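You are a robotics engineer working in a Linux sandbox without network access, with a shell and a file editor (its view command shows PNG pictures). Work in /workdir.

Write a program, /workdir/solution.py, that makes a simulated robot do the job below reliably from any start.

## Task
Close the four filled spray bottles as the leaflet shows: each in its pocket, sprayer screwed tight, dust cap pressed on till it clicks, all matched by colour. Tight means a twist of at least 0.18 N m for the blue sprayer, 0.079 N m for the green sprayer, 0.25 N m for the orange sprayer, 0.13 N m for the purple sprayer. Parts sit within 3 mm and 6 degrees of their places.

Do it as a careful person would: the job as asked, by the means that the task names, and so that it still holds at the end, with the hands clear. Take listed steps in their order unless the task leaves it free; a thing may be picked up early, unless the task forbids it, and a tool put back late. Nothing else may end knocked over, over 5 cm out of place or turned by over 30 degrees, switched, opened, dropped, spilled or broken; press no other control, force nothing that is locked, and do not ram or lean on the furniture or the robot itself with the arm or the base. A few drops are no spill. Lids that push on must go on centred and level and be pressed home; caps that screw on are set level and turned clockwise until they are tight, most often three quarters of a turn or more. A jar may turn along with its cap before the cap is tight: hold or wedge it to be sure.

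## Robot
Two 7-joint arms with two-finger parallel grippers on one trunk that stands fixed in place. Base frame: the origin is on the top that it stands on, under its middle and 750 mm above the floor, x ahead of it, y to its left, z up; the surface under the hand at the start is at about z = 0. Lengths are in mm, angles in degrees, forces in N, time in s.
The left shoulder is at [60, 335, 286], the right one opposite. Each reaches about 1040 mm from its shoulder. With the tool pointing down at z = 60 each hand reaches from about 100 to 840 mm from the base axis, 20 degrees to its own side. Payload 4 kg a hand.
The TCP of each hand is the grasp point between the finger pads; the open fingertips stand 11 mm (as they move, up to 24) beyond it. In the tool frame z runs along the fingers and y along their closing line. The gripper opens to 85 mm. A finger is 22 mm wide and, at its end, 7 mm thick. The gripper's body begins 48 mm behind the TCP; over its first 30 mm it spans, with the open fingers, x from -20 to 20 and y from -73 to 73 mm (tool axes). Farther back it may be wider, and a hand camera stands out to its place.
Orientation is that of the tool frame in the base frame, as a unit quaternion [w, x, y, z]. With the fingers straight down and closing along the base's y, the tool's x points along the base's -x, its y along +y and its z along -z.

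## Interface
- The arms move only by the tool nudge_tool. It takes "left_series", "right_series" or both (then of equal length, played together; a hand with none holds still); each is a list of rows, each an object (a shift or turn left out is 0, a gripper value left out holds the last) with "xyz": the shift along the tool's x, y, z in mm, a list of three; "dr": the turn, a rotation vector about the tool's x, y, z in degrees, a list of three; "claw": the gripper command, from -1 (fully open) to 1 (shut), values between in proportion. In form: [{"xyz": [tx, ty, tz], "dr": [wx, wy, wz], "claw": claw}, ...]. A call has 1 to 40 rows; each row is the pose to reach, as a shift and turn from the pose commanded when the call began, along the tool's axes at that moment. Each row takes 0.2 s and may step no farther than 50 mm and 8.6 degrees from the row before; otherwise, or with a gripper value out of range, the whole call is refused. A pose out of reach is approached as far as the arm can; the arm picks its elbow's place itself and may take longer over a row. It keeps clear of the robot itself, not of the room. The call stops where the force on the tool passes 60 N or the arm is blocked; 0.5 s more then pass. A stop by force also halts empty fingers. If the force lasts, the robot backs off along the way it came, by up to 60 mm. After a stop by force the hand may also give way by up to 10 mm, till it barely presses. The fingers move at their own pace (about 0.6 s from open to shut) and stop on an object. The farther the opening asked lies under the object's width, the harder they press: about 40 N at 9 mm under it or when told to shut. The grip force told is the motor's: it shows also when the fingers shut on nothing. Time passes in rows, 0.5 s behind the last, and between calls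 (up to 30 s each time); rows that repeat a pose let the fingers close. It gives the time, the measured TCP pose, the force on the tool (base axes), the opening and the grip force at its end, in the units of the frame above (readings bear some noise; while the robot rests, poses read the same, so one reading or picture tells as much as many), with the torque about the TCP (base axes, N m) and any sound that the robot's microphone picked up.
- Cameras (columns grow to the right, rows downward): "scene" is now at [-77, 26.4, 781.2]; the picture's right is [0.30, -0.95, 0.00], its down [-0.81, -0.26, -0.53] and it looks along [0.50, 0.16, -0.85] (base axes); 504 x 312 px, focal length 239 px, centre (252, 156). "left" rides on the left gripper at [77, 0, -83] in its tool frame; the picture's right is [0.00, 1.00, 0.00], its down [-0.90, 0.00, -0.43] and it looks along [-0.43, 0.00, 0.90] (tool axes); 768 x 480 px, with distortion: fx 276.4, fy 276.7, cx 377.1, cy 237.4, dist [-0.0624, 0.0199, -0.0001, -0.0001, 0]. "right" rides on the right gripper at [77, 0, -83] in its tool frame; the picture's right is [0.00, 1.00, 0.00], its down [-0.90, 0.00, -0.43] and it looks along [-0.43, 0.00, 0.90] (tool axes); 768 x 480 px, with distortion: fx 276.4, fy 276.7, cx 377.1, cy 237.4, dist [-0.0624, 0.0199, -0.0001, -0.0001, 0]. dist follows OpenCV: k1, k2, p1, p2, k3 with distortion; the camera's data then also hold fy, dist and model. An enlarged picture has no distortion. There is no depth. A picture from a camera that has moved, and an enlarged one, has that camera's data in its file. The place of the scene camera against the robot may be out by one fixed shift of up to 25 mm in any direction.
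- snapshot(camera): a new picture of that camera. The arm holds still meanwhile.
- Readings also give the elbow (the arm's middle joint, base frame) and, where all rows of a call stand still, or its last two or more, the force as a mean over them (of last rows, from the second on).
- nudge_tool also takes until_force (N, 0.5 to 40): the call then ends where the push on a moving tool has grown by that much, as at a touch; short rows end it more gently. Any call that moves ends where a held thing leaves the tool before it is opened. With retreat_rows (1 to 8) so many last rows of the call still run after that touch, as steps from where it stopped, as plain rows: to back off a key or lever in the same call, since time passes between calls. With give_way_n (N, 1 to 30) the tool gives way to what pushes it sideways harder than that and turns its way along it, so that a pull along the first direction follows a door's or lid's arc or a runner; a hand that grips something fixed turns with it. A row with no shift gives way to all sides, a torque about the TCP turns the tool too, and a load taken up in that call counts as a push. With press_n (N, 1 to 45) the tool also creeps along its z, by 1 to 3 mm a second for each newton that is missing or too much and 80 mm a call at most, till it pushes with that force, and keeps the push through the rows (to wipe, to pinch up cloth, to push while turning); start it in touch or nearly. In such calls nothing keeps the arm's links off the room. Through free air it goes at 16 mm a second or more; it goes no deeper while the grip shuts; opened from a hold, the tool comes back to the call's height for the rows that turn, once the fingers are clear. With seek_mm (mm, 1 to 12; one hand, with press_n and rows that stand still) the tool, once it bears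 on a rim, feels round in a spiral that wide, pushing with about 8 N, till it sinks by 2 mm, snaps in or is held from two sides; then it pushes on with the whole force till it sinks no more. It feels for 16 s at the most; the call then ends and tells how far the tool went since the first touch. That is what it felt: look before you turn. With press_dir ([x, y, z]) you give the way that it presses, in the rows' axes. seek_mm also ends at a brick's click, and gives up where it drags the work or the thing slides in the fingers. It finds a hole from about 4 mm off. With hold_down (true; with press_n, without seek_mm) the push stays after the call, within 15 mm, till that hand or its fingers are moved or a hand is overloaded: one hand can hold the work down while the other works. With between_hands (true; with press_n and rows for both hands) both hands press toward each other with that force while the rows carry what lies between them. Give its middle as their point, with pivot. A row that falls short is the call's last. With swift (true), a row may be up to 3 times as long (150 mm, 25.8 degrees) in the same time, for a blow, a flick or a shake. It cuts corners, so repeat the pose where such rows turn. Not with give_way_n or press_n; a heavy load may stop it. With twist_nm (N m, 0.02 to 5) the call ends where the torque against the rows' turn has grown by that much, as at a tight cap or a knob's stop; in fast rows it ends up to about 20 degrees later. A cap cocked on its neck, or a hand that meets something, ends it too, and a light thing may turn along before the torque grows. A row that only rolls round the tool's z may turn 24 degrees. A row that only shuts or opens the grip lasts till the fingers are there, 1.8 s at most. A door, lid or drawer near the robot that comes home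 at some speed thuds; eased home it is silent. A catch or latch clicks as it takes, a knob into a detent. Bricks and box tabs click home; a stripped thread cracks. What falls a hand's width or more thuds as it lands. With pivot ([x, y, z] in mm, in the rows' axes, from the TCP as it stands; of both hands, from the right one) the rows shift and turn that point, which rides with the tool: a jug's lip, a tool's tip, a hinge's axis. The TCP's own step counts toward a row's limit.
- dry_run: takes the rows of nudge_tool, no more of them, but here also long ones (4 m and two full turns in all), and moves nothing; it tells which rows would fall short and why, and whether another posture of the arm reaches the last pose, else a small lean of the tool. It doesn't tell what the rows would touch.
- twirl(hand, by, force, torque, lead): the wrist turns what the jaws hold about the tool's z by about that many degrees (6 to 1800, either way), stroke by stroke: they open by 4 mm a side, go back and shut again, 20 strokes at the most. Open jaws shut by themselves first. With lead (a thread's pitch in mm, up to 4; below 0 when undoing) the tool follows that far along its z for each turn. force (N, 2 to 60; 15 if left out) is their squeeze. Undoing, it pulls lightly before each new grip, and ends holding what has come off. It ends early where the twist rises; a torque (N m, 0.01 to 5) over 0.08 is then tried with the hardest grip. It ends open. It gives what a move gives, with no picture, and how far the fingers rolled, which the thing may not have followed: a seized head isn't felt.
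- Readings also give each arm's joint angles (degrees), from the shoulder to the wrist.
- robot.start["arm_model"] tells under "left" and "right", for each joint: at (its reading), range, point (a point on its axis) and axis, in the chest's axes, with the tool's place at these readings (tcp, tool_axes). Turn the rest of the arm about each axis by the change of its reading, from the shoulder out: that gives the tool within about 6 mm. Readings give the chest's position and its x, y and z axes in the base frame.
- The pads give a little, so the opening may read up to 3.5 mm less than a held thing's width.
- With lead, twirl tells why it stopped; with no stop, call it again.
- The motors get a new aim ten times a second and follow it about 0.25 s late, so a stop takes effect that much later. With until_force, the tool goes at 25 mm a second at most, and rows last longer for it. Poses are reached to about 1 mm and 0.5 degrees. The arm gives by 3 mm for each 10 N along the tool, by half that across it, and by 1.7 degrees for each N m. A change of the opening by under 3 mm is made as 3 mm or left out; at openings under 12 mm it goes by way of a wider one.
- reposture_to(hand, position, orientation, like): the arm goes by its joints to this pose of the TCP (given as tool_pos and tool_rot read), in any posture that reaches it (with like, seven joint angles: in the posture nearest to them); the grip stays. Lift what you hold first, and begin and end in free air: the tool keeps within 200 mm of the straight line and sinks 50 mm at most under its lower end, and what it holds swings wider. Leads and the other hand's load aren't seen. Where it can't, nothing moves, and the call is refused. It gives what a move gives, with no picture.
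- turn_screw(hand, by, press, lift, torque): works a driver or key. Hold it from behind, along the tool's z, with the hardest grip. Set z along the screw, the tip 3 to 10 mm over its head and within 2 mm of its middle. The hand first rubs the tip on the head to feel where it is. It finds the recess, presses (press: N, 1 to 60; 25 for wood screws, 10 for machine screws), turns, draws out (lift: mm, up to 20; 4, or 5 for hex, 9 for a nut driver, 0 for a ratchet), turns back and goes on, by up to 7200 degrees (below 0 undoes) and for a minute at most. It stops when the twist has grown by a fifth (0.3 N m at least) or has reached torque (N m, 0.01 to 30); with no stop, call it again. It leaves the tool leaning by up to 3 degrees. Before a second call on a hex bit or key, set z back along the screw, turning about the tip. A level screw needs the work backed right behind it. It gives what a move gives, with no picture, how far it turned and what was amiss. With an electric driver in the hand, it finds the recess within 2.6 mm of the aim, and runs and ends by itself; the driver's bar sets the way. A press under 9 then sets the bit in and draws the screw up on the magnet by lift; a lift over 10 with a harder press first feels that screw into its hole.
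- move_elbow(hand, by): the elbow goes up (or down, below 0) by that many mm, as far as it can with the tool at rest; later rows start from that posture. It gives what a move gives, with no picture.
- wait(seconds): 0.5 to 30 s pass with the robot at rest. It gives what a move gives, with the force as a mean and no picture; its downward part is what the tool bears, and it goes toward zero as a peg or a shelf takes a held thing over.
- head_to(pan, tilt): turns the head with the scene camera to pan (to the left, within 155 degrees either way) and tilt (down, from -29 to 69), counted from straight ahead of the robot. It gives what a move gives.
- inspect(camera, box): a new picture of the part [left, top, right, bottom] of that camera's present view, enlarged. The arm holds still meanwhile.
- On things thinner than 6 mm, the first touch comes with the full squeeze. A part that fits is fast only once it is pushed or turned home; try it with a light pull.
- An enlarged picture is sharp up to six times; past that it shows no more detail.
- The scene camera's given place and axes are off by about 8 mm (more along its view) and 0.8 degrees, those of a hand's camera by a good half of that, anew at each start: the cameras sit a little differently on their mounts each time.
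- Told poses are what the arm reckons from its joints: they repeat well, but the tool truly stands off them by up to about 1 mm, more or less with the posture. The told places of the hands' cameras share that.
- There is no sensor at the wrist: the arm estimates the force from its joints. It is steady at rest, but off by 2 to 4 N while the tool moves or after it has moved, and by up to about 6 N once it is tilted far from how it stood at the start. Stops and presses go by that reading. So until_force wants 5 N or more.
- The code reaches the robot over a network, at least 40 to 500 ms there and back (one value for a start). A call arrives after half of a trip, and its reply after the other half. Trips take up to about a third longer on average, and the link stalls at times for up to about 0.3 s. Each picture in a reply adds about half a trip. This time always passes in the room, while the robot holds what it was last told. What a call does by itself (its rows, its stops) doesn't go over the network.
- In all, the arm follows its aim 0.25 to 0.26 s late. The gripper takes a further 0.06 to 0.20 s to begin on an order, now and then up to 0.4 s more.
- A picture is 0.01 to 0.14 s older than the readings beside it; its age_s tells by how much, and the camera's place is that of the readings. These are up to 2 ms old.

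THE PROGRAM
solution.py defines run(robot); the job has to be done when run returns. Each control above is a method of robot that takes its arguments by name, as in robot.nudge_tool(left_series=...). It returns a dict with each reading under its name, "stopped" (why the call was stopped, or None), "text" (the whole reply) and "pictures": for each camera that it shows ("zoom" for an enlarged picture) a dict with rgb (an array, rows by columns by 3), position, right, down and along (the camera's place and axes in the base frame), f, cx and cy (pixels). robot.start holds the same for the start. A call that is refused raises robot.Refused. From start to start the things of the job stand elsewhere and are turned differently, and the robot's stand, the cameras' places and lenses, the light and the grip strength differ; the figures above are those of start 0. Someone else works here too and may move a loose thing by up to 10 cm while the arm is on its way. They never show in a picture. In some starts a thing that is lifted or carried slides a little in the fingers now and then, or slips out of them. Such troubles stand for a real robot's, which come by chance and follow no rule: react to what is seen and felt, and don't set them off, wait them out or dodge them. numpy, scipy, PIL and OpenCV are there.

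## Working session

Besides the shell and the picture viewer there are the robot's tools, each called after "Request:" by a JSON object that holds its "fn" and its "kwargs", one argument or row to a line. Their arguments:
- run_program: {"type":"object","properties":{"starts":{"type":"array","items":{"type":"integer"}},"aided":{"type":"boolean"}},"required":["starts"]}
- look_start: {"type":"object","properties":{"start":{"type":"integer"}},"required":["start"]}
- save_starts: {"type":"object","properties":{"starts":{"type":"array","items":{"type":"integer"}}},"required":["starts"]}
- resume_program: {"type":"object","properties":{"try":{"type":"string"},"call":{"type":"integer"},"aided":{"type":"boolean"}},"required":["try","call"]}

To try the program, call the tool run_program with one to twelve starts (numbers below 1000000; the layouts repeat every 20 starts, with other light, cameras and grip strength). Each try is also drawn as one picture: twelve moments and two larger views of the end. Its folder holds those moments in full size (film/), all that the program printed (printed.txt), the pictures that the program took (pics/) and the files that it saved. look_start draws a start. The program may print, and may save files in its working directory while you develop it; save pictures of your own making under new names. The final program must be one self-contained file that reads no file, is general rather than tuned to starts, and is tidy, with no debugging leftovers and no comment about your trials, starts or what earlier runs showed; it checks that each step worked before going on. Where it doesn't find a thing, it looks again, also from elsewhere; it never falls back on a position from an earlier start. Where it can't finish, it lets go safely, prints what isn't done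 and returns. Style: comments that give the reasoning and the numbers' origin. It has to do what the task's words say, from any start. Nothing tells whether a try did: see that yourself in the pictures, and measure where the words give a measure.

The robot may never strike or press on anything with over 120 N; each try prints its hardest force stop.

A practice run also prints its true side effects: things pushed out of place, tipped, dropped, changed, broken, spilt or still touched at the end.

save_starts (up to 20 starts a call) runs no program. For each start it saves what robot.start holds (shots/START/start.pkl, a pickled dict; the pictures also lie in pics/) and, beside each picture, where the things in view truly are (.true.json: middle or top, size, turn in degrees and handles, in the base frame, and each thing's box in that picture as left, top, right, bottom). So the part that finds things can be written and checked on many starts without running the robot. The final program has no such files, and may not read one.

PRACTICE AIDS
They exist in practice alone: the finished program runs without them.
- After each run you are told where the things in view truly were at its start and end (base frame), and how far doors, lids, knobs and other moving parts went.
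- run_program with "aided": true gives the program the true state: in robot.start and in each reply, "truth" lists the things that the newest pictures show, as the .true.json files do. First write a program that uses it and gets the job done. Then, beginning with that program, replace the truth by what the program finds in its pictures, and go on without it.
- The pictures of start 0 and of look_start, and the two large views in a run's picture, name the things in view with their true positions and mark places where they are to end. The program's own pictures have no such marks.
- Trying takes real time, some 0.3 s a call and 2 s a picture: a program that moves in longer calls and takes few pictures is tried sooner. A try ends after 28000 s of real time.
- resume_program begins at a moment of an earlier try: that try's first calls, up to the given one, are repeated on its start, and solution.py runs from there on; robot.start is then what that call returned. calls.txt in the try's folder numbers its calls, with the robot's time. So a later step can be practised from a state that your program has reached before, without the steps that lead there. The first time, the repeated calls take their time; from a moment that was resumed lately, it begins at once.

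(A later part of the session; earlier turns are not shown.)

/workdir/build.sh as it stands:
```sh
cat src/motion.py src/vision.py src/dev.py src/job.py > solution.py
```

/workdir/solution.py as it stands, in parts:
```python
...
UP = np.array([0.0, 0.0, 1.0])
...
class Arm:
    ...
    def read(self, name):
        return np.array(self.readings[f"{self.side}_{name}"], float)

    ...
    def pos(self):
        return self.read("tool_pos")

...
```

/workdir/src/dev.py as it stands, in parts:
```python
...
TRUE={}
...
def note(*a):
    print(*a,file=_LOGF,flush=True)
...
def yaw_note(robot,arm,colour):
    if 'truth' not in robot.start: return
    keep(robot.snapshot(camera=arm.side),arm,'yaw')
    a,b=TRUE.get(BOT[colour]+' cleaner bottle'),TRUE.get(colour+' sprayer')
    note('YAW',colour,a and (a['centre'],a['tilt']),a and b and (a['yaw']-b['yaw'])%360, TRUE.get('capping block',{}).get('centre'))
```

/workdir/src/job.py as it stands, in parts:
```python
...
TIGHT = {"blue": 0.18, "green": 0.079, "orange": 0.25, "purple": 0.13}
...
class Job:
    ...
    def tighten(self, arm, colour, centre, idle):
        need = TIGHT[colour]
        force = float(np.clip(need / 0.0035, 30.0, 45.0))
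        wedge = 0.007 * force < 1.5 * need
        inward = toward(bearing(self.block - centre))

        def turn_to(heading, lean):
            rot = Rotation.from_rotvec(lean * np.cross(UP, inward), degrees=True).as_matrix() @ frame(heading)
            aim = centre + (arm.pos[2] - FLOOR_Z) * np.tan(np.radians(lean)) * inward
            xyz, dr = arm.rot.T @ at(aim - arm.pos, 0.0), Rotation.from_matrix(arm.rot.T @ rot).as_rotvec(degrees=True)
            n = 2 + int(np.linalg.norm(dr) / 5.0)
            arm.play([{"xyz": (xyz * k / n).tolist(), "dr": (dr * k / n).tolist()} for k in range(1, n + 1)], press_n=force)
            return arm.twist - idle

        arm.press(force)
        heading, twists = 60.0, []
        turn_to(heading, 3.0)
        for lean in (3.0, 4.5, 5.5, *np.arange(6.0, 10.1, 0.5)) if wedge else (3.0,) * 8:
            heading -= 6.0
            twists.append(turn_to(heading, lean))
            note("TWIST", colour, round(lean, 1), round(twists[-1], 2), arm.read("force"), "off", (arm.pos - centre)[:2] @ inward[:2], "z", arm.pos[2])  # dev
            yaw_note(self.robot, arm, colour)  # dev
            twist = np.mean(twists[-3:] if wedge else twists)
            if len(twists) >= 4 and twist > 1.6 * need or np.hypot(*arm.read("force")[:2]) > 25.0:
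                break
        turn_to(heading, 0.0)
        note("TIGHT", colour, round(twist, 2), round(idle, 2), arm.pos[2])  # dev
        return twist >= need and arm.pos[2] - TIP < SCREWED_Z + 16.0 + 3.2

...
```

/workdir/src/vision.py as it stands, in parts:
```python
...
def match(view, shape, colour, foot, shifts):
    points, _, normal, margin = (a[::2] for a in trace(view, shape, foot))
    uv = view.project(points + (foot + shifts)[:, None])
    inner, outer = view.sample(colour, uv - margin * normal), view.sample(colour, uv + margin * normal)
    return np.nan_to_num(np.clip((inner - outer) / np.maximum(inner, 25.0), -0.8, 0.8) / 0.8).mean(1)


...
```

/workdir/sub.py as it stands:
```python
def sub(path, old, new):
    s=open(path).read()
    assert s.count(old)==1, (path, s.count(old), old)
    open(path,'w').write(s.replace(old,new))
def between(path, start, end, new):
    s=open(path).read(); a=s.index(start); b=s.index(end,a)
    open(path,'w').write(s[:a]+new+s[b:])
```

```bash
cd /workdir/runs; for s in 40 49 51; do echo start $s; grep -E "^(TWIST|TIGHT|YAW|SETBACK|STROKE)" 024_start$s/log.txt | grep -v blue | sed 's/ None$//' | awk '/^TWIST/{printf "%s ",$0; next} {print}' | sed -E 's/([0-9]\.[0-9])[0-9]{5,}/\1/; s/YAW [a-z]+//' | cut -c1-150 | grep -v STROKE; done | head -120
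```

```text
start 40
 ([340.0, 183.0, 52.0], 0) 118.0
TWIST green 3.0 0.18 [ 3.8 -2.5 29.1] off 4.5 z 126.0  ([338.0, 184.0, 53.0], 3) 208.0
TWIST green 3.0 0.12 [ 5.7 -2.9 31.2] off 4.5 z 125.7  ([338.0, 184.0, 53.0], 3) 208.0
TWIST green 3.0 0.21 [ 6.8 -3.3 30.9] off 4.5 z 125.7  ([338.0, 184.0, 53.0], 3) 208.0
TWIST green 3.0 0.07 [ 7.4 -4.6 30.4] off 5.9 z 125.9  ([337.0, 184.0, 53.0], 4) 208.0
TIGHT green 0.14 0.01 125.3
 ([264.0, 183.0, 52.0], 0) 205.0
TWIST purple 3.0 0.22 [-0.5 -4.7 38.2] off 7.0 z 125.9  ([265.0, 185.0, 53.0], 4) 295.0
TWIST purple 3.0 0.19 [ 0.2 -4.9 37.6] off 5.9 z 125.5  ([265.0, 184.0, 53.0], 3) 295.0
TWIST purple 3.0 0.21 [ 0.8 -5.  37.6] off 5.9 z 125.5  ([265.0, 185.0, 53.0], 3) 295.0
TWIST purple 3.0 0.38 [ 0.6 -4.1 35.9] off 5.6 z 125.4  ([265.0, 185.0, 53.0], 2) 296.0
TIGHT purple 0.25 0.02 125.1
 ([265.0, 258.0, 52.0], 0) 149.0
TWIST orange 3.0 0.16 [-1.2  0.9 44.4] off 4.5 z 125.4  ([265.0, 258.0, 52.0], 2) 231.0
TWIST orange 4.5 0.25 [-0.8  0.9 45.1] off 8.3 z 125.8  ([266.0, 257.0, 53.0], 4) 231.0
TWIST orange 5.5 0.23 [-2.1  2.6 44.8] off 10.7 z 125.7  ([267.0, 256.0, 53.0], 5) 231.0
TWIST orange 6.0 0.19 [-1.5  2.5 45.8] off 11.6 z 126.1  ([267.0, 256.0, 53.0], 5) 230.0
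TWIST orange 6.5 0.29 [-3.   3.8 45.9] off 12.4 z 125.8  ([267.0, 256.0, 53.0], 6) 231.0
TWIST orange 7.0 0.33 [-3.7  3.9 46.3] off 13.6 z 126.0  ([267.0, 255.0, 53.0], 6) 233.0
TWIST orange 7.5 0.21 [-4.5  3.2 46. ] off 15.1 z 126.1  ([267.0, 255.0, 54.0], 7) 233.0
TWIST orange 8.0 0.35 [-4.3  5.4 44.9] off 15.7 z 125.8  ([267.0, 255.0, 54.0], 8) 234.0
TWIST orange 8.5 0.41 [-4.9  6.4 47. ] off 16.9 z 125.6  ([268.0, 255.0, 54.0], 8) 238.0
SETBACK the orange sprayer screwed tight stopped in row 3 (right hand): the arm was blocked; the commanded pose is now the measured one
 ([264.0, 259.0, 52.0], 0) 239.0
TWIST orange 3.0 0.28 [ 0.3  1.5 44.3] off 4.2 z 125.2  ([265.0, 258.0, 52.0], 1) 239.0
TWIST orange 4.5 0.15 [-0.1  3.7 45.4] off 8.1 z 125.5  ([266.0, 257.0, 53.0], 3) 239.0
TWIST orange 5.5 0.15 [ 0.   4.9 44.8] off 10.6 z 125.7  ([266.0, 256.0, 53.0], 4) 239.0
TWIST orange 6.0 0.22 [-0.5  4.2 44.7] off 11.1 z 125.8  ([266.0, 256.0, 53.0], 5) 239.0
TWIST orange 6.5 0.21 [-1.1  4.3 44.9] off 12.4 z 125.8  ([267.0, 256.0, 53.0], 5) 239.0
TWIST orange 7.0 0.5 [-3.   4.4 46.5] off 13.6 z 125.8  ([267.0, 255.0, 53.0], 6) 239.0
TWIST orange 7.5 0.44 [-4.   4.  46.1] off 14.7 z 125.9  ([267.0, 255.0, 53.0], 7) 240.0
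TWIST orange 8.0 0.37 [-5.1  3.7 46.1] off 16.5 z 125.8  ([267.0, 255.0, 54.0], 8) 239.0
TIGHT orange 0.44 -0.09 124.8
start 49
 ([339.0, 233.0, 52.0], 0) 110.0
TWIST green 3.0 0.12 [-0.2 -2.3 29.6] off 5.7 z 125.6  ([339.0, 235.0, 53.0], 3) 201.0
TWIST green 3.0 0.19 [ 1.8 -2.8 30.2] off 5.2 z 125.3  ([338.0, 234.0, 53.0], 2) 201.0
TWIST green 3.0 0.09 [ 1.8 -3.9 29.7] off 4.9 z 125.3  ([338.0, 234.0, 53.0], 2) 201.0
TWIST green 3.0 0.03 [ 1.9 -4.9 31.8] off 5.1 z 125.4  ([338.0, 233.0, 53.0], 2) 200.0 [302.0, 270.0, 15.0]
TWIST green 3.0 0.27 [ 2.5 -6.3 30.6] off 4.6 z 125.3  ([338.0, 233.0, 53.0], 2) 200.0 [302.0, 270.0, 15.0]
TIGHT green 0.14 0.22 124.9
 ([265.0, 233.0, 52.0], 0) 199.0
TWIST purple 3.0 0.29 [-2.9 -3.  37.1] off 6.3 z 125.7  ([266.0, 235.0, 53.0], 4) 289.0
TWIST purple 3.0 0.25 [-4.1 -2.9 36.8] off 6.0 z 125.6  ([266.0, 234.0, 53.0], 4) 289.0
TWIST purple 3.0 0.16 [-3.5 -2.9 37.6] off 5.6 z 125.2  ([266.0, 234.0, 53.0], 3) 288.0
TWIST purple 3.0 0.27 [-4.8 -4.6 39.1] off 5.9 z 125.1  ([266.0, 235.0, 53.0], 3) 288.0
TIGHT purple 0.24 0.27 124.6
 ([265.0, 309.0, 52.0], 0) 137.0
SETBACK the orange sprayer screwed tight stopped in row 3 (right hand): the arm was blocked; the commanded pose is now the measured one
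 ([265.0, 309.0, 52.0], 0) 219.0
SETBACK the orange sprayer screwed tight stopped in row 3 (right hand): the arm was blocked; the commanded pose is now the measured one
 ([264.0, 308.0, 52.0], 0) 219.0
SETBACK the orange sprayer screwed tight stopped in row 3 (right hand): the arm was blocked; the commanded pose is now the measured one
 ([264.0, 308.0, 52.0], 0) 220.0
SETBACK the orange sprayer screwed tight stopped in row 3 (right hand): the arm was blocked; the commanded pose is now the measured one
start 51
 ([340.0, 183.0, 52.0], 0) 116.0
TWIST green 3.0 0.18 [ 2.8 -2.2 29.3] off 5.0 z 126.2  ([338.0, 184.0, 53.0], 4) 206.0
TWIST green 3.0 0.16 [ 4.8 -2.2 30.1] off 4.5 z 126.0  ([338.0, 184.0, 53.0], 3) 207.0
TWIST green 3.0 0.07 [ 4.3 -3.4 30. ] off 5.3 z 125.9  ([338.0, 184.0, 53.0], 3) 207.0
TWIST green 3.0 0.04 [ 6.5 -3.  29.7] off 5.6 z 125.9  ([337.0, 184.0, 53.0], 3) 206.0
TWIST green 3.0 0.39 [ 5.5 -4.9 31.1] off 5.9 z 125.9  ([337.0, 184.0, 53.0], 4) 207.0
TIGHT green 0.17 0.12 125.3
 ([265.0, 182.0, 52.0], 0) 204.0
TWIST purple 3.0 0.11 [-1.3 -1.3 37.8] off 5.9 z 125.7  ([265.0, 184.0, 53.0], 3) 294.0
TWIST purple 3.0 0.17 [-2.1 -3.1 36.7] off 5.7 z 125.5  ([265.0, 184.0, 53.0], 3) 294.0
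TWIST purple 3.0 0.04 [-2.  -4.9 37.7] off 5.8 z 125.5  ([265.0, 185.0, 53.0], 2) 294.0
TWIST purple 3.0 0.38 [-1.9 -5.4 37.3] off 6.0 z 125.5  ([265.0, 184.0, 53.0], 3) 294.0
TWIST purple 3.0 0.21 [-2.  -3.4 37.1] off 6.6 z 125.5  ([265.0, 185.0, 53.0], 3) 294.0
TWIST purple 3.0 0.11 [-1.5 -4.7 37. ] off 5.9 z 125.3  ([265.0, 184.0, 53.0], 3) 294.0
TWIST purple 3.0 0.25 [-1.9 -3.6 36.5] off 6.4 z 125.4  ([265.0, 184.0, 53.0], 3) 294.0
TWIST purple 3.0 0.39 [-1.8 -5.8 38.2] off 6.6 z 125.4  ([265.0, 185.0, 53.0], 3) 294.0
TIGHT purple 0.21 0.17 124.9
 ([265.0, 259.0, 52.0], 0) 148.0
TWIST orange 3.0 -0.06 [-0.7  1.5 42.3] off 5.3 z 125.8  ([266.0, 258.0, 52.0], 2) 227.0
TWIST orange 4.5 0.06 [-1.2  3.1 46.6] off 8.4 z 125.6  ([266.0, 257.0, 53.0], 3) 227.0
TWIST orange 5.5 0.32 [-1.9  4.  47.2] off 10.9 z 125.6  ([267.0, 256.0, 53.0], 5) 228.0
TWIST orange 6.0 0.33 [-1.6  3.9 45.6] off 11.6 z 125.8  ([266.0, 256.0, 53.0], 5) 228.0
TWIST orange 6.5 0.22 [-3.7  3.2 44. ] off 12.6 z 125.9  ([267.0, 256.0, 53.0], 5) 228.0
TWIST orange 7.0 0.24 [-4.4  5.1 45.9] off 13.7 z 125.8  ([267.0, 255.0, 53.0], 6) 228.0
TWIST orange 7.5 0.09 [-4.2  4.8 44.9] off 15.1 z 125.6  ([267.0, 255.0, 53.0], 7) 229.0
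TWIST orange 8.0 0.17 [-4.8  5.9 46.3] off 16.1 z 125.8  ([267.0, 255.0, 54.0], 7) 233.0
TWIST orange 8.5 0.24 [-5.8  6.7 46.2] off 16.6 z 125.8  ([268.0, 255.0, 54.0], 7) 237.0
TWIST orange 9.0 0.23 [-6.   7.6 44.6] off 17.9 z 125.6  ([268.0, 255.0, 54.0], 8) 238.0
TWIST orange 9.5 0.4 [-6.8  7.  47.3] off 19.1 z 125.3  ([268.0, 255.0, 54.0], 8) 238.0
TWIST orange 10.0 0.41 [-6.   7.6 46.5] off 19.9 z 125.3  ([268.0, 254.0, 54.0], 8) 238.0
TIGHT orange 0.35 0.18 125.0
```

```bash
cd /workdir/runs; cat > ../tw2.py <<'E'
import re,glob,sys,collections,numpy as np
A=collections.defaultdict(list); T=collections.defaultdict(list)
for d in sorted(glob.glob(sys.argv[1]+'_*')):
    y0={}; last={}; first={}; tw=None
    for l in open(d+'/log.txt'):
        m=re.match(r'TWIST (\w+) (\S+) (\S+) \[(.*?)\]',l)
        if m: tw=(m.group(1),float(m.group(2)),float(m.group(3)),[float(x) for x in m.group(4).split()]); T[tw[0],round(tw[1],1)].append((tw[2],np.hypot(*tw[3][:2]),tw[3][2]))
        m=re.match(r'YAW (\w+) \((.*), (\d+)\) (\S+)',l)
        if m and m.group(4)!='None':
            c=m.group(1); a=float(m.group(4))
            if c not in y0: y0[c]=a; continue
            last[c]=(a-y0[c])%360+360; first.setdefault(c,last[c])
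        if 'crack' in l: print('CRACK',d,l)
    for c in last: A[c].append(f"{first[c]:.0f}>{last[c]:.0f}")
for c in A: print(c,*A[c])
for k in sorted(T):
    a=np.array(T[k]); print(k,len(a),'twist %.2f+-%.2f side %.1f Fz %.0f'%(a[:,0].mean(),a[:,0].std(),a[:,1].mean(),a[:,2].mean()))
E
python3 ../tw2.py 022 | head -12; python3 ../tw2.py 024; grep -h -A8 "SETBACK the blue bottle" 024_start52/log.txt | cut -c1-200;  grep -h -B3 "SETBACK the blue bottle" 024_start52/log.txt | cut -c1-200
```

```text
green 450>449 451>451 450>451 449>450 450>450 450>450 450>451 451>450 450>450 450>451 450>450
purple 450>449 451>451 450>450 450>451 450>450 450>450 450>450 451>450 451>450 451>451
blue 450>450 685>450 450>450 450>450 450>450 450>450 450>450 451>450 449>449 450>450 449>449 448>451
orange 442>444 444>446 442>442 441>441 442>444 441>442 443>450 441>443 443>445 442>443 717>450 443>446
('blue', 0.0) 36 twist 0.30+-0.11 side 11.4 Fz 45
('blue', 4.0) 12 twist 0.12+-0.09 side 5.4 Fz 44
('blue', 4.8) 12 twist 0.10+-0.09 side 5.0 Fz 44
('blue', 5.6) 12 twist 0.17+-0.09 side 4.7 Fz 46
('blue', 6.4) 12 twist 0.22+-0.08 side 4.5 Fz 46
('blue', 7.2) 12 twist 0.15+-0.07 side 4.0 Fz 46
('blue', 8.0) 12 twist 0.15+-0.09 side 3.7 Fz 46
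('blue', 8.8) 12 twist 0.16+-0.08 side 3.3 Fz 45
green 450>450 450>450 450>449 450>449 450>451 451>450 450>451 450>451 450>449 449>449 450>450 450>450
purple 450>451 450>451 450>450 450>450 450>449 450>449 450>450 450>450 451>450 449>449 451>450 449>450
blue 447>451 450>450 451>450 450>450 445>449 451>451 450>450 450>450 450>450 450>450 450>450 450>450
orange 442>450 441>442 440>449 441>443 440>451 442>443 443>451 439>450 440>451 441>451 442>451 443>443
('blue', 3.0) 48 twist 0.16+-0.08 side 5.1 Fz 44
('green', 3.0) 60 twist 0.16+-0.09 side 6.7 Fz 30
('orange', 3.0) 32 twist 0.16+-0.11 side 2.5 Fz 44
('orange', 4.5) 23 twist 0.18+-0.08 side 4.3 Fz 45
('orange', 5.5) 19 twist 0.18+-0.08 side 5.5 Fz 45
('orange', 6.0) 19 twist 0.21+-0.11 side 5.8 Fz 45
('orange', 6.5) 18 twist 0.26+-0.07 side 6.3 Fz 45
('orange', 7.0) 18 twist 0.27+-0.12 side 7.0 Fz 46
('orange', 7.5) 15 twist 0.26+-0.10 side 7.4 Fz 45
('orange', 8.0) 13 twist 0.33+-0.11 side 7.4 Fz 46
('orange', 8.5) 11 twist 0.46+-0.16 side 7.9 Fz 46
('orange', 9.0) 3 twist 0.43+-0.15 side 7.9 Fz 44
('orange', 9.5) 3 twist 0.41+-0.01 side 8.6 Fz 46
('orange', 10.0) 1 twist 0.41+-0.00 side 9.7 Fz 46
('purple', 3.0) 82 twist 0.18+-0.10 side 5.6 Fz 37
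SETBACK the blue bottle into its pocket stopped in row 5 (right hand): the held thing left the tool; the commanded pose is now the measured one
  [92] r n1  [302.3, 59.2, 104.6] h90 l0 j [70, 35, 19, 101, -15, 47, 46] F [1.2, -0.7, -0.1] Tz -0.09 w 41.9 0.1 ey -105 
  [94] r n6  [302.3, 59.1, 195.1] h90 l-0 j [72, 27, 20, 94, -10, 60, 41] F [0.8, 0.4, 0.4] Tz -0.27 w 41.9 0.0 ey -150 
PIC 13 setback
  [95] r n2  [302.3, 59.1, 194.9] h90 l-0 j [72, 27, 20, 94, -10, 60, 41] F [0.8, 0.3, 0.5] Tz -0.27 w 41.9 0.1 ey -149 
  [97] r n5  [351.7, 160.4, 199.8] h90 l0 j [69, 41, 20, 68, -14, 73, 40] F [0.3, 0.8, 0.5] Tz -0.16 w 85.1 0.0 ey -73 
PIC 14 relocate_bottle_blue
FIND bottle blue [294.7  53.7   0. ] 0.99 err [-0.3 -3.3 -3.8]
FIND bottle blue [295.6  56.4   4. ] 0.98 err [ 0.6 -0.6  0.2]
PIC 12 gripped_bottle_blue
INHAND bottle blue False 0.0 0.95 [0.1 0.8 0. ] err [ 1.6 -0.5  0.2]
  [90] r n5  [302.3, 59.2, 104.5] h90 l0 j [70, 35, 19, 101, -15, 47, 46] F [1.0, -0.5, 0.2] Tz -0.08 w 28.0 0.4 ey -105 ['stopped in row 5 (right hand): the held thing left the tool; the commanded po
SETBACK the blue bottle into its pocket stopped in row 5 (right hand): the held thing left the tool; the commanded pose is now the measured one
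```

```bash
cd /workdir; cp -r src old/src_024; python3 - <<'E'
from sub import *
J='src/job.py'
between(J,'''        need = TIGHT[colour]
        force =''','''        inward = toward''','''        need, force = TIGHT[colour], 28.0
''')
between(J,'''        heading, twists = 60.0, []''','''        turn_to(heading, 0.0)''','''        heading, twists = 70.0, []
        turn_to(heading, 3.0)
        for lean in (5.0, 6.0, *np.arange(7.0, 11.6, 0.5)):
            heading -= 6.0
            twists.append(turn_to(heading, lean))
            note("TWIST", colour, round(lean, 1), round(twists[-1], 2), arm.read("force"), "off", round((arm.pos - centre)[:2] @ inward[:2], 1), "z", arm.pos[2], "tilt torque", round(arm.read("wrist_torque") @ np.cross(UP, inward), 2))  # dev
            yaw_note(self.robot, arm, colour)  # dev
            twist = np.mean(twists[-3:])
            if np.hypot(*arm.read("force")[:2]) > 20.0:
                break
''')
sub('src/dev.py',"a and b and (a['yaw']-b['yaw'])%360, TRUE.get('capping block',{}).get('centre'))","a and b and (a['yaw']-b['yaw'])%360, TRUE.get('capping block',{}).get('centre'), 'by', a and a['yaw'])")
E
sh build.sh; python3 mock.py 1; sed -n '/def tighten/,/def screw/p' solution.py
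```

```text
All four bottles are closed.
seed 0 t 759 calls 385 [8, 89, 102, 8, 89, 102, 8, 89, 102, 8, 89, 102]
    def tighten(self, arm, colour, centre, idle):
        need, force = TIGHT[colour], 28.0
        inward = toward(bearing(self.block - centre))

        def turn_to(heading, lean):
            rot = Rotation.from_rotvec(lean * np.cross(UP, inward), degrees=True).as_matrix() @ frame(heading)
            aim = centre + (arm.pos[2] - FLOOR_Z) * np.tan(np.radians(lean)) * inward
            xyz, dr = arm.rot.T @ at(aim - arm.pos, 0.0), Rotation.from_matrix(arm.rot.T @ rot).as_rotvec(degrees=True)
            n = 2 + int(np.linalg.norm(dr) / 5.0)
            arm.play([{"xyz": (xyz * k / n).tolist(), "dr": (dr * k / n).tolist()} for k in range(1, n + 1)], press_n=force)
            return arm.twist - idle

        arm.press(force)
        heading, twists = 70.0, []
        turn_to(heading, 3.0)
        for lean in (5.0, 6.0, *np.arange(7.0, 11.6, 0.5)):
            heading -= 6.0
            twists.append(turn_to(heading, lean))
            note("TWIST", colour, round(lean, 1), round(twists[-1], 2), arm.read("force"), "off", round((arm.pos - centre)[:2] @ inward[:2], 1), "z", arm.pos[2], "tilt torque", round(arm.read("wrist_torque") @ np.cross(UP, inward), 2))  # dev
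            yaw_note(self.robot, arm, colour)  # dev
            twist = np.mean(twists[-3:])
            if np.hypot(*arm.read("force")[:2]) > 20.0:
                break
        turn_to(heading, 0.0)
        note("TIGHT", colour, round(twist, 2), round(idle, 2), arm.pos[2])  # dev
        return twist >= need and arm.pos[2] - TIP < SCREWED_Z + 16.0 + 3.2

    def screw(self, colour):
```

Request:
{"fn": "run_program", "kwargs": {
  "starts": [60,61,63,65,67,69,73,78],
  "aided": true
}}

```text
start 60: the program ran to its end; ended at 789 s after 539 calls; force stops 0; side effects: none; picture: runs/025_start60/film.png
truly, at the start (base frame, mm): fresh cleaner bottle middle [300.0, 75.0, 48.0], turned 4.0 degrees; mint cleaner bottle middle [397.0, 81.0, 48.0], turned 44.0 degrees; orange cleaner bottle middle [303.0, 15.0, 48.0], turned 84.0 degrees; lavender cleaner bottle middle [401.0, 21.0, 48.0], turned 124.0 degrees; blue sprayer middle [308.0, 376.0, 57.0], turned -80.0 degrees; green sprayer middle [406.0, 393.0, 57.0], turned -80.0 degrees; green dust cap middle [299.0, 425.0, 96.0], turned 10.0 degrees; orange sprayer middle [259.0, 367.0, 57.0], turned -80.0 degrees; orange dust cap middle [348.0, 434.0, 96.0], turned 10.0 degrees; purple sprayer middle [357.0, 384.0, 57.0], turned -80.0 degrees; purple dust cap middle [397.0, 442.0, 96.0], turned 10.0 degrees; green sprayer button middle [406.0, 393.0, 114.0], slid to -0.0 (shut 0.0, open 6.0); purple sprayer button middle [357.0, 384.0, 114.0], slid to -0.0 (shut 0.0, open 6.0); capping leaflet middle [575.0, 183.0, 133.0], turned -91.0 degrees; blue sprayer button middle [308.0, 376.0, 114.0], slid to -0.0 (shut 0.0, open 6.0); filled bottle tray middle [350.0, 48.0, 6.0], turned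 -86.0 degrees
truly, at the end (base frame, mm): fresh cleaner bottle middle [340.0, 255.0, 52.0], turned 172.0 degrees; mint cleaner bottle middle [340.0, 180.0, 52.0], turned -148.0 degrees; orange cleaner bottle middle [265.0, 254.0, 52.0], turned -115.0 degrees; lavender cleaner bottle middle [264.0, 179.0, 52.0], turned -60.0 degrees; blue sprayer middle [340.0, 255.0, 60.0], turned 19.0 degrees; blue dust cap middle [340.0, 255.0, 116.0], turned -16.0 degrees; green sprayer middle [340.0, 180.0, 60.0], turned 5.0 degrees; green dust cap middle [340.0, 180.0, 116.0], turned -29.0 degrees; orange sprayer middle [265.0, 254.0, 60.0], turned -6.0 degrees; orange dust cap middle [265.0, 254.0, 116.0], turned -21.0 degrees; purple sprayer middle [264.0, 179.0, 60.0], turned 6.0 degrees; purple dust cap middle [264.0, 179.0, 116.0], turned -37.0 degrees; dust cap middle [395.0, -248.0, 112.0], turned 40.0 degrees; black spray button middle [395.0, -248.0, 113.0], slid to -0.0 (shut 0.0, open 6.0); sprayer middle [395.0, -248.0, 56.0], turned 40.0 degrees; dust cap middle [472.0, -277.0, 112.0], turned -70.0 degrees
truly, parts that move: green sprayer button slides from 0 (shut) to 6 (open) mm: -0 at the start, -0 to -0 on the way, -0 at the end; purple sprayer button slides from 0 (shut) to 6 (open) mm: -0 at the start, -0 to -0 on the way, -0 at the end; blue sprayer button slides from 0 (shut) to 6 (open) mm: -0 at the start, -0 to -0 on the way, -0 at the end; orange sprayer button slides from 0 (shut) to 6 (open) mm: -0 at the start, -0 to -0 on the way, -0 at the end; black spray button slides from 0 (shut) to 6 (open) mm: -0 at the start, -0 to -0 on the way, -0 at the end; white spray button slides from 0 (shut) to 6 (open) mm: -0 at the start, -0 to -0 on the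 way, -0 at the end
All four bottles are closed.

start 61: the program ran to its end; ended at 844 s after 563 calls; force stops 0; side effects: none; picture: runs/025_start61/film.png
truly, at the start (base frame, mm): fresh cleaner bottle middle [265.0, 120.0, 48.0], turned -10.0 degrees; mint cleaner bottle middle [361.0, 104.0, 48.0], turned 30.0 degrees; orange cleaner bottle middle [254.0, 61.0, 48.0], turned 70.0 degrees; lavender cleaner bottle middle [350.0, 44.0, 48.0], turned 110.0 degrees; blue sprayer middle [249.0, 453.0, 57.0], turned -102.0 degrees; green sprayer middle [347.0, 433.0, 57.0], turned -102.0 degrees; green dust cap middle [260.0, 502.0, 96.0], turned -12.0 degrees; orange sprayer middle [201.0, 464.0, 57.0], turned -102.0 degrees; orange dust cap middle [309.0, 492.0, 96.0], turned -12.0 degrees; purple sprayer middle [298.0, 443.0, 57.0], turned -102.0 degrees; purple dust cap middle [358.0, 482.0, 96.0], turned -12.0 degrees; green sprayer button middle [347.0, 433.0, 114.0], slid to -0.0 (shut 0.0, open 6.0); purple sprayer button middle [298.0, 443.0, 114.0], slid to -0.0 (shut 0.0, open 6.0); sprayer rack middle [279.0, 473.0, 43.0], turned -102.0 degrees; dust cap middle [345.0, -198.0, 112.0], turned 40.0 degrees; black spray button middle [345.0, -198.0, 113.0], slid to -0.0 (shut 0.0, open 6.0)
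truly, at the end (base frame, mm): fresh cleaner bottle middle [289.0, 308.0, 52.0], turned 156.0 degrees; mint cleaner bottle middle [289.0, 233.0, 52.0], turned -164.0 degrees; orange cleaner bottle middle [214.0, 308.0, 52.0], turned -141.0 degrees; lavender cleaner bottle middle [214.0, 233.0, 52.0], turned -75.0 degrees; blue sprayer middle [289.0, 308.0, 60.0], turned 14.0 degrees; blue dust cap middle [289.0, 308.0, 116.0], turned -7.0 degrees; green sprayer middle [289.0, 233.0, 60.0], turned 9.0 degrees; green dust cap middle [289.0, 233.0, 116.0], turned -24.0 degrees; orange sprayer middle [214.0, 308.0, 60.0], turned 3.0 degrees; orange dust cap middle [214.0, 308.0, 116.0], turned -11.0 degrees; purple sprayer middle [214.0, 233.0, 60.0], turned 7.0 degrees; purple dust cap middle [214.0, 233.0, 116.0], turned -56.0 degrees; dust cap middle [345.0, -198.0, 112.0], turned 40.0 degrees; black spray button middle [345.0, -198.0, 113.0], slid to -0.0 (shut 0.0, open 6.0); dust cap middle [422.0, -227.0, 112.0], turned -70.0 degrees; white spray button middle [422.0, -227.0, 113.0], slid to -0.0 (shut 0.0, open 6.0)
truly, parts that move: green sprayer button slides from 0 (shut) to 6 (open) mm: -0 at the start, -0 to -0 on the way, -0 at the end; purple sprayer button slides from 0 (shut) to 6 (open) mm: -0 at the start, -0 to -0 on the way, -0 at the end; black spray button slides from 0 (shut) to 6 (open) mm: -0 at the start, -0 to -0 on the way, -0 at the end; orange sprayer button slides from 0 (shut) to 6 (open) mm: -0 at the start, -0 to -0 on the way, -0 at the end; blue sprayer button slides from 0 (shut) to 6 (open) mm: -0 at the start, -0 to -0 on the way, -0 at the end; white spray button slides from 0 (shut) to 6 (open) mm: -0 at the start, -0 to -0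 on the way, -0 at the end; pink spray button slides from 0 (shut) to 6 (open) mm: -0 at the start, -0 to -0 on the way, -0 at the end
All four bottles are closed.

start 63: the program ran to its end; ended at 853 s after 571 calls; force stops 0; side effects: none; picture: runs/025_start63/film.png
truly, at the start (base frame, mm): fresh cleaner bottle middle [217.0, 124.0, 48.0], turned -15.0 degrees; mint cleaner bottle middle [311.0, 99.0, 48.0], turned 25.0 degrees; orange cleaner bottle middle [202.0, 66.0, 48.0], turned 65.0 degrees; lavender cleaner bottle middle [296.0, 41.0, 48.0], turned 105.0 degrees; blue sprayer middle [211.0, 443.0, 57.0], turned -74.0 degrees; green sprayer middle [308.0, 470.0, 57.0], turned -74.0 degrees; green dust cap middle [198.0, 491.0, 96.0], turned 16.0 degrees; orange sprayer middle [163.0, 429.0, 57.0], turned -74.0 degrees; orange dust cap middle [246.0, 504.0, 96.0], turned 16.0 degrees; purple sprayer middle [259.0, 456.0, 57.0], turned -74.0 degrees; purple dust cap middle [294.0, 518.0, 96.0], turned 16.0 degrees; green sprayer button middle [308.0, 470.0, 114.0], slid to -0.0 (shut 0.0, open 6.0); purple sprayer button middle [259.0, 456.0, 114.0], slid to -0.0 (shut 0.0, open 6.0); blue sprayer button middle [211.0, 443.0, 114.0], slid to -0.0 (shut 0.0, open 6.0); dust cap middle [295.0, -198.0, 112.0], turned 40.0 degrees; black spray button middle [295.0, -198.0, 113.0], slid to -0.0 (shut 0.0, open 6.0)
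truly, at the end (base frame, mm): fresh cleaner bottle middle [273.0, 310.0, 52.0], turned 159.0 degrees; mint cleaner bottle middle [274.0, 235.0, 52.0], turned -151.0 degrees; orange cleaner bottle middle [198.0, 309.0, 52.0], turned -141.0 degrees; lavender cleaner bottle middle [198.0, 234.0, 52.0], turned -92.0 degrees; blue sprayer middle [273.0, 310.0, 60.0], turned 32.0 degrees; blue dust cap middle [273.0, 310.0, 116.0], turned -8.0 degrees; green sprayer middle [274.0, 235.0, 60.0], turned 21.0 degrees; green dust cap middle [274.0, 235.0, 116.0], turned -25.0 degrees; orange sprayer middle [198.0, 309.0, 60.0], turned 8.0 degrees; orange dust cap middle [198.0, 309.0, 116.0], turned -11.0 degrees; purple sprayer middle [198.0, 234.0, 60.0], turned -7.0 degrees; purple dust cap middle [198.0, 234.0, 116.0], turned -36.0 degrees; dust cap middle [372.0, -227.0, 112.0], turned -70.0 degrees; white spray button middle [372.0, -227.0, 113.0], slid to -0.0 (shut 0.0, open 6.0); dust cap middle [295.0, -198.0, 112.0], turned 40.0 degrees; black spray button middle [295.0, -198.0, 113.0], slid to -0.0 (shut 0.0, open 6.0)
truly, parts that move: green sprayer button slides from 0 (shut) to 6 (open) mm: -0 at the start, -0 to -0 on the way, -0 at the end; purple sprayer button slides from 0 (shut) to 6 (open) mm: -0 at the start, -0 to -0 on the way, -0 at the end; blue sprayer button slides from 0 (shut) to 6 (open) mm: -0 at the start, -0 to -0 on the way, -0 at the end; black spray button slides from 0 (shut) to 6 (open) mm: -0 at the start, -0 to -0 on the way, -0 at the end; orange sprayer button slides from 0 (shut) to 6 (open) mm: -0 at the start, -0 to -0 on the way, -0 at the end; white spray button slides from 0 (shut) to 6 (open) mm: -0 at the start, -0 to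 -0 on the way, -0 at the end
All four bottles are closed.

start 65: the program ran to its end; ended at 1081 s after 584 calls; force stops 0; side effects: none; picture: runs/025_start65/film.png
truly, at the start (base frame, mm): fresh cleaner bottle middle [297.0, 47.0, 48.0], turned 6.0 degrees; mint cleaner bottle middle [394.0, 57.0, 48.0], turned 46.0 degrees; orange cleaner bottle middle [303.0, -12.0, 48.0], turned 86.0 degrees; lavender cleaner bottle middle [400.0, -3.0, 48.0], turned 126.0 degrees; blue sprayer middle [316.0, 380.0, 57.0], turned -78.0 degrees; blue dust cap middle [256.0, 418.0, 96.0], turned 12.0 degrees; green sprayer middle [413.0, 401.0, 57.0], turned -78.0 degrees; green dust cap middle [305.0, 429.0, 96.0], turned 12.0 degrees; orange sprayer middle [267.0, 369.0, 57.0], turned -78.0 degrees; orange dust cap middle [354.0, 439.0, 96.0], turned 12.0 degrees; purple sprayer middle [364.0, 390.0, 57.0], turned -78.0 degrees; purple dust cap middle [403.0, 449.0, 96.0], turned 12.0 degrees; green sprayer button middle [413.0, 401.0, 114.0], slid to -0.0 (shut 0.0, open 6.0); purple sprayer button middle [364.0, 390.0, 114.0], slid to -0.0 (shut 0.0, open 6.0); blue sprayer button middle [316.0, 380.0, 114.0], slid to -0.0 (shut 0.0, open 6.0); orange sprayer button middle [267.0, 369.0, 114.0], slid to -0.0 (shut 0.0, open 6.0)
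truly, at the end (base frame, mm): fresh cleaner bottle middle [339.0, 256.0, 52.0], turned 166.0 degrees; mint cleaner bottle middle [339.0, 181.0, 52.0], turned -145.0 degrees; orange cleaner bottle middle [265.0, 257.0, 52.0], turned -10.0 degrees; lavender cleaner bottle middle [264.0, 182.0, 52.0], turned -78.0 degrees; blue sprayer middle [339.0, 256.0, 60.0], turned 10.0 degrees; blue dust cap middle [339.0, 256.0, 116.0], turned -16.0 degrees; green sprayer middle [339.0, 181.0, 60.0], turned 6.0 degrees; green dust cap middle [339.0, 181.0, 116.0], turned -28.0 degrees; orange sprayer middle [265.0, 257.0, 60.0], turned 109.0 degrees; orange dust cap middle [265.0, 257.0, 116.0], turned -21.0 degrees; purple sprayer middle [264.0, 182.0, 60.0], turned -2.0 degrees; purple dust cap middle [264.0, 182.0, 116.0], turned -53.0 degrees; dust cap middle [395.0, -248.0, 112.0], turned 40.0 degrees; black spray button middle [395.0, -248.0, 113.0], slid to -0.0 (shut 0.0, open 6.0); sprayer middle [395.0, -248.0, 56.0], turned 40.0 degrees; dust cap middle [472.0, -277.0, 112.0], turned -70.0 degrees
truly, parts that move: green sprayer button slides from 0 (shut) to 6 (open) mm: -0 at the start, -0 to -0 on the way, -0 at the end; purple sprayer button slides from 0 (shut) to 6 (open) mm: -0 at the start, -0 to -0 on the way, -0 at the end; blue sprayer button slides from 0 (shut) to 6 (open) mm: -0 at the start, -0 to -0 on the way, -0 at the end; orange sprayer button slides from 0 (shut) to 6 (open) mm: -0 at the start, -0 to -0 on the way, -0 at the end; black spray button slides from 0 (shut) to 6 (open) mm: -0 at the start, -0 to -0 on the way, -0 at the end
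All four bottles are closed.

start 67: the program ran to its end; ended at 1085 s after 629 calls; force stops 0; side effects: none; picture: runs/025_start67/film.png
truly, at the start (base frame, mm): fresh cleaner bottle middle [327.0, 100.0, 48.0], turned -3.0 degrees; mint cleaner bottle middle [425.0, 95.0, 48.0], turned 37.0 degrees; orange cleaner bottle middle [325.0, 40.0, 48.0], turned 77.0 degrees; lavender cleaner bottle middle [422.0, 35.0, 48.0], turned 117.0 degrees; blue sprayer middle [310.0, 439.0, 57.0], turned -72.0 degrees; blue dust cap middle [247.0, 471.0, 96.0], turned 18.0 degrees; green sprayer middle [405.0, 471.0, 57.0], turned -72.0 degrees; green dust cap middle [295.0, 486.0, 96.0], turned 18.0 degrees; orange sprayer middle [263.0, 423.0, 57.0], turned -72.0 degrees; orange dust cap middle [342.0, 502.0, 96.0], turned 18.0 degrees; purple sprayer middle [358.0, 455.0, 57.0], turned -72.0 degrees; purple dust cap middle [390.0, 518.0, 96.0], turned 18.0 degrees; green sprayer button middle [405.0, 471.0, 114.0], slid to -0.0 (shut 0.0, open 6.0); purple sprayer button middle [358.0, 455.0, 114.0], slid to -0.0 (shut 0.0, open 6.0); blue sprayer button middle [310.0, 439.0, 114.0], slid to -0.0 (shut 0.0, open 6.0); orange sprayer button middle [263.0, 423.0, 114.0], slid to -0.0 (shut 0.0, open 6.0)
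truly, at the end (base frame, mm): fresh cleaner bottle middle [339.0, 307.0, 52.0], turned 162.0 degrees; mint cleaner bottle middle [339.0, 233.0, 52.0], turned -155.0 degrees; orange cleaner bottle middle [264.0, 307.0, 52.0], turned -125.0 degrees; lavender cleaner bottle middle [265.0, 232.0, 52.0], turned -85.0 degrees; blue sprayer middle [339.0, 307.0, 60.0], turned 27.0 degrees; blue dust cap middle [339.0, 307.0, 116.0], turned -6.0 degrees; green sprayer middle [339.0, 233.0, 60.0], turned 14.0 degrees; green dust cap middle [339.0, 233.0, 116.0], turned -21.0 degrees; orange sprayer middle [264.0, 307.0, 60.0], turned 15.0 degrees; orange dust cap middle [264.0, 307.0, 116.0], turned -9.0 degrees; purple sprayer middle [265.0, 232.0, 60.0], turned -4.0 degrees; purple dust cap middle [265.0, 232.0, 116.0], turned -26.0 degrees; dust cap middle [395.0, -198.0, 112.0], turned 40.0 degrees; black spray button middle [395.0, -198.0, 113.0], slid to -0.0 (shut 0.0, open 6.0); sprayer middle [395.0, -198.0, 56.0], turned 40.0 degrees; dust cap middle [472.0, -227.0, 112.0], turned -70.0 degrees
truly, parts that move: green sprayer button slides from 0 (shut) to 6 (open) mm: -0 at the start, -0 to -0 on the way, -0 at the end; purple sprayer button slides from 0 (shut) to 6 (open) mm: -0 at the start, -0 to -0 on the way, -0 at the end; blue sprayer button slides from 0 (shut) to 6 (open) mm: -0 at the start, -0 to -0 on the way, -0 at the end; orange sprayer button slides from 0 (shut) to 6 (open) mm: -0 at the start, -0 to -0 on the way, -0 at the end; black spray button slides from 0 (shut) to 6 (open) mm: -0 at the start, -0 to -0 on the way, -0 at the end
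All four bottles are closed.

start 69: the program ran to its end; ended at 758 s after 552 calls; force stops 0; side effects: none; picture: runs/025_start69/film.png
truly, at the start (base frame, mm): fresh cleaner bottle middle [330.0, 113.0, 48.0], turned 6.0 degrees; mint cleaner bottle middle [427.0, 124.0, 48.0], turned 46.0 degrees; orange cleaner bottle middle [337.0, 53.0, 48.0], turned 86.0 degrees; lavender cleaner bottle middle [434.0, 64.0, 48.0], turned 126.0 degrees; blue sprayer middle [297.0, 451.0, 57.0], turned -97.0 degrees; green sprayer middle [396.0, 438.0, 57.0], turned -97.0 degrees; green dust cap middle [303.0, 500.0, 96.0], turned -7.0 degrees; orange sprayer middle [247.0, 457.0, 57.0], turned -97.0 degrees; orange dust cap middle [353.0, 494.0, 96.0], turned -7.0 degrees; purple sprayer middle [346.0, 444.0, 57.0], turned -97.0 degrees; purple dust cap middle [402.0, 487.0, 96.0], turned -7.0 degrees; green sprayer button middle [396.0, 438.0, 114.0], slid to -0.0 (shut 0.0, open 6.0); purple sprayer button middle [346.0, 444.0, 114.0], slid to -0.0 (shut 0.0, open 6.0); blue sprayer button middle [297.0, 451.0, 114.0], slid to -0.0 (shut 0.0, open 6.0); sprayer rack middle [325.0, 472.0, 43.0], turned -97.0 degrees; filled bottle tray middle [382.0, 89.0, 6.0], turned -84.0 degrees
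truly, at the end (base frame, mm): fresh cleaner bottle middle [340.0, 308.0, 52.0], turned 173.0 degrees; mint cleaner bottle middle [340.0, 233.0, 52.0], turned -149.0 degrees; orange cleaner bottle middle [264.0, 308.0, 52.0], turned -106.0 degrees; lavender cleaner bottle middle [264.0, 233.0, 52.0], turned -59.0 degrees; blue sprayer middle [340.0, 308.0, 60.0], turned 26.0 degrees; blue dust cap middle [254.0, 507.0, 96.0], turned -7.0 degrees; green sprayer middle [340.0, 233.0, 60.0], turned 9.0 degrees; green dust cap middle [303.0, 500.0, 96.0], turned -7.0 degrees; orange sprayer middle [264.0, 308.0, 60.0], turned 25.0 degrees; orange dust cap middle [353.0, 494.0, 96.0], turned -7.0 degrees; purple sprayer middle [264.0, 233.0, 60.0], turned 14.0 degrees; purple dust cap middle [402.0, 487.0, 96.0], turned -7.0 degrees; orange sprayer button middle [264.0, 308.0, 117.0], slid to -0.0 (shut 0.0, open 6.0); blue sprayer button middle [340.0, 308.0, 117.0], slid to -0.0 (shut 0.0, open 6.0); green sprayer button middle [340.0, 233.0, 117.0], slid to -0.0 (shut 0.0, open 6.0); capping block middle [302.0, 270.0, 15.0], turned -90.0 degrees
truly, parts that move: green sprayer button slides from 0 (shut) to 6 (open) mm: -0 at the start, -0 to -0 on the way, -0 at the end; purple sprayer button slides from 0 (shut) to 6 (open) mm: -0 at the start, -0 to -0 on the way, -0 at the end; blue sprayer button slides from 0 (shut) to 6 (open) mm: -0 at the start, -0 to -0 on the way, -0 at the end; black spray button slides from 0 (shut) to 6 (open) mm: -0 at the start, -0 to -0 on the way, -0 at the end; orange sprayer button slides from 0 (shut) to 6 (open) mm: -0 at the start, -0 to -0 on the way, -0 at the end
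Not done: the orange sprayer screwed tight (a move was refused: row 1 steps farther than a row can; nothing moved), nor the steps that follow on it.
Not done: the purple cap pressed on (a move was refused: row 1 steps farther than a row can; nothing moved), nor the steps that follow on it.
Not done: the green cap pressed on (a move was refused: row 1 steps farther than a row can; nothing moved), nor the steps that follow on it.
Not done: the blue cap pressed on (a move was refused: row 1 steps farther than a row can; nothing moved), nor the steps that follow on it.

start 73: the program ran to its end; ended at 1207 s after 689 calls; force stops 0; side effects: none; picture: runs/025_start73/film.png
truly, at the start (base frame, mm): fresh cleaner bottle middle [308.0, 132.0, 48.0], turned 3.0 degrees; mint cleaner bottle middle [406.0, 137.0, 48.0], turned 43.0 degrees; orange cleaner bottle middle [311.0, 73.0, 48.0], turned 83.0 degrees; lavender cleaner bottle middle [408.0, 77.0, 48.0], turned 123.0 degrees; blue sprayer middle [287.0, 451.0, 57.0], turned -97.0 degrees; green sprayer middle [386.0, 438.0, 57.0], turned -97.0 degrees; green dust cap middle [293.0, 501.0, 96.0], turned -7.0 degrees; orange sprayer middle [237.0, 458.0, 57.0], turned -97.0 degrees; orange dust cap middle [343.0, 494.0, 96.0], turned -7.0 degrees; purple sprayer middle [336.0, 445.0, 57.0], turned -97.0 degrees; purple dust cap middle [392.0, 488.0, 96.0], turned -7.0 degrees; green sprayer button middle [386.0, 438.0, 114.0], slid to -0.0 (shut 0.0, open 6.0); purple sprayer button middle [336.0, 445.0, 114.0], slid to -0.0 (shut 0.0, open 6.0); blue sprayer button middle [287.0, 451.0, 114.0], slid to -0.0 (shut 0.0, open 6.0); filled bottle tray middle [358.0, 105.0, 6.0], turned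 -87.0 degrees; dust cap middle [395.0, -198.0, 112.0], turned 40.0 degrees
truly, at the end (base frame, mm): fresh cleaner bottle middle [339.0, 305.0, 52.0], turned -117.0 degrees; mint cleaner bottle middle [341.0, 231.0, 52.0], turned -152.0 degrees; orange cleaner bottle middle [264.0, 306.0, 52.0], turned -131.0 degrees; lavender cleaner bottle middle [264.0, 231.0, 52.0], turned -69.0 degrees; blue sprayer middle [339.0, 305.0, 60.0], turned 95.0 degrees; blue dust cap middle [339.0, 305.0, 116.0], turned -6.0 degrees; green sprayer middle [341.0, 231.0, 60.0], turned 11.0 degrees; green dust cap middle [341.0, 231.0, 116.0], turned -21.0 degrees; orange sprayer middle [264.0, 306.0, 60.0], turned 11.0 degrees; orange dust cap middle [264.0, 306.0, 116.0], turned -8.0 degrees; purple sprayer middle [264.0, 231.0, 60.0], turned 8.0 degrees; purple dust cap middle [264.0, 231.0, 116.0], turned -27.0 degrees; dust cap middle [395.0, -198.0, 112.0], turned 40.0 degrees; black spray button middle [395.0, -198.0, 113.0], slid to -0.0 (shut 0.0, open 6.0); dust cap middle [472.0, -227.0, 112.0], turned -70.0 degrees; sprayer middle [395.0, -198.0, 56.0], turned 40.0 degrees
truly, parts that move: green sprayer button slides from 0 (shut) to 6 (open) mm: -0 at the start, -0 to -0 on the way, -0 at the end; purple sprayer button slides from 0 (shut) to 6 (open) mm: -0 at the start, -0 to -0 on the way, -0 at the end; blue sprayer button slides from 0 (shut) to 6 (open) mm: -0 at the start, -0 to -0 on the way, -0 at the end; black spray button slides from 0 (shut) to 6 (open) mm: -0 at the start, -0 to -0 on the way, -0 at the end; orange sprayer button slides from 0 (shut) to 6 (open) mm: -0 at the start, -0 to -0 on the way, -0 at the end
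All four bottles are closed.

start 78: the program ran to its end; ended at 793 s after 542 calls; force stops 0; side effects: none; picture: runs/025_start78/film.png
truly, at the start (base frame, mm): fresh cleaner bottle middle [230.0, 115.0, 48.0], turned 3.0 degrees; mint cleaner bottle middle [328.0, 121.0, 48.0], turned 43.0 degrees; orange cleaner bottle middle [234.0, 55.0, 48.0], turned 83.0 degrees; lavender cleaner bottle middle [331.0, 61.0, 48.0], turned 123.0 degrees; blue sprayer middle [194.0, 433.0, 57.0], turned -82.0 degrees; green sprayer middle [293.0, 446.0, 57.0], turned -82.0 degrees; green dust cap middle [187.0, 482.0, 96.0], turned 8.0 degrees; orange sprayer middle [145.0, 426.0, 57.0], turned -82.0 degrees; orange dust cap middle [237.0, 489.0, 96.0], turned 8.0 degrees; purple sprayer middle [244.0, 439.0, 57.0], turned -82.0 degrees; purple dust cap middle [286.0, 496.0, 96.0], turned 8.0 degrees; dust cap middle [295.0, -198.0, 112.0], turned 40.0 degrees; black spray button middle [295.0, -198.0, 113.0], slid to -0.0 (shut 0.0, open 6.0); pink spray button middle [452.0, -195.0, 106.0], slid to -0.0 (shut 0.0, open 6.0); green sprayer button middle [293.0, 446.0, 114.0], slid to -0.0 (shut 0.0, open 6.0); dust cap middle [372.0, -227.0, 112.0], turned -70.0 degrees
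truly, at the end (base frame, mm): fresh cleaner bottle middle [276.0, 305.0, 52.0], turned 178.0 degrees; mint cleaner bottle middle [276.0, 230.0, 52.0], turned -149.0 degrees; orange cleaner bottle middle [201.0, 306.0, 52.0], turned -114.0 degrees; lavender cleaner bottle middle [200.0, 231.0, 52.0], turned -68.0 degrees; blue sprayer middle [276.0, 305.0, 60.0], turned 32.0 degrees; blue dust cap middle [138.0, 475.0, 96.0], turned 8.0 degrees; green sprayer middle [276.0, 230.0, 60.0], turned 8.0 degrees; green dust cap middle [187.0, 482.0, 96.0], turned 8.0 degrees; orange sprayer middle [201.0, 306.0, 60.0], turned 17.0 degrees; orange dust cap middle [237.0, 489.0, 96.0], turned 8.0 degrees; purple sprayer middle [200.0, 231.0, 60.0], turned -16.0 degrees; purple dust cap middle [286.0, 496.0, 96.0], turned 8.0 degrees; orange sprayer button middle [201.0, 306.0, 117.0], slid to -0.0 (shut 0.0, open 6.0); purple sprayer button middle [200.0, 231.0, 117.0], slid to -0.0 (shut 0.0, open 6.0); blue sprayer button middle [276.0, 305.0, 117.0], slid to -0.0 (shut 0.0, open 6.0); green sprayer button middle [276.0, 230.0, 117.0], slid to -0.0 (shut 0.0, open 6.0)
truly, parts that move: black spray button slides from 0 (shut) to 6 (open) mm: -0 at the start, -0 to -0 on the way, -0 at the end; pink spray button slides from 0 (shut) to 6 (open) mm: -0 at the start, -0 to -0 on the way, -0 at the end; green sprayer button slides from 0 (shut) to 6 (open) mm: -0 at the start, -0 to -0 on the way, -0 at the end; purple sprayer button slides from 0 (shut) to 6 (open) mm: -0 at the start, -0 to -0 on the way, -0 at the end; blue sprayer button slides from 0 (shut) to 6 (open) mm: -0 at the start, -0 to -0 on the way, -0 at the end; white spray button slides from 0 (shut)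 to 6 (open) mm: -0 at the start, -0 to -0 on the way, -0 at the end; orange sprayer button slides from 0 (shut) to 6 (open) mm: -0 at the start, -0 to -0 on the way, -0 at the end
Not done: the orange sprayer screwed tight (a move was refused: row 1 steps farther than a row can; nothing moved), nor the steps that follow on it.
Not done: the purple cap pressed on (a move was refused: row 1 steps farther than a row can; nothing moved), nor the steps that follow on it.
Not done: the green cap pressed on (a move was refused: row 1 steps farther than a row can; nothing moved), nor the steps that follow on it.
Not done: the blue cap pressed on (a move was refused: row 1 steps farther than a row can; nothing moved), nor the steps that follow on it.
```

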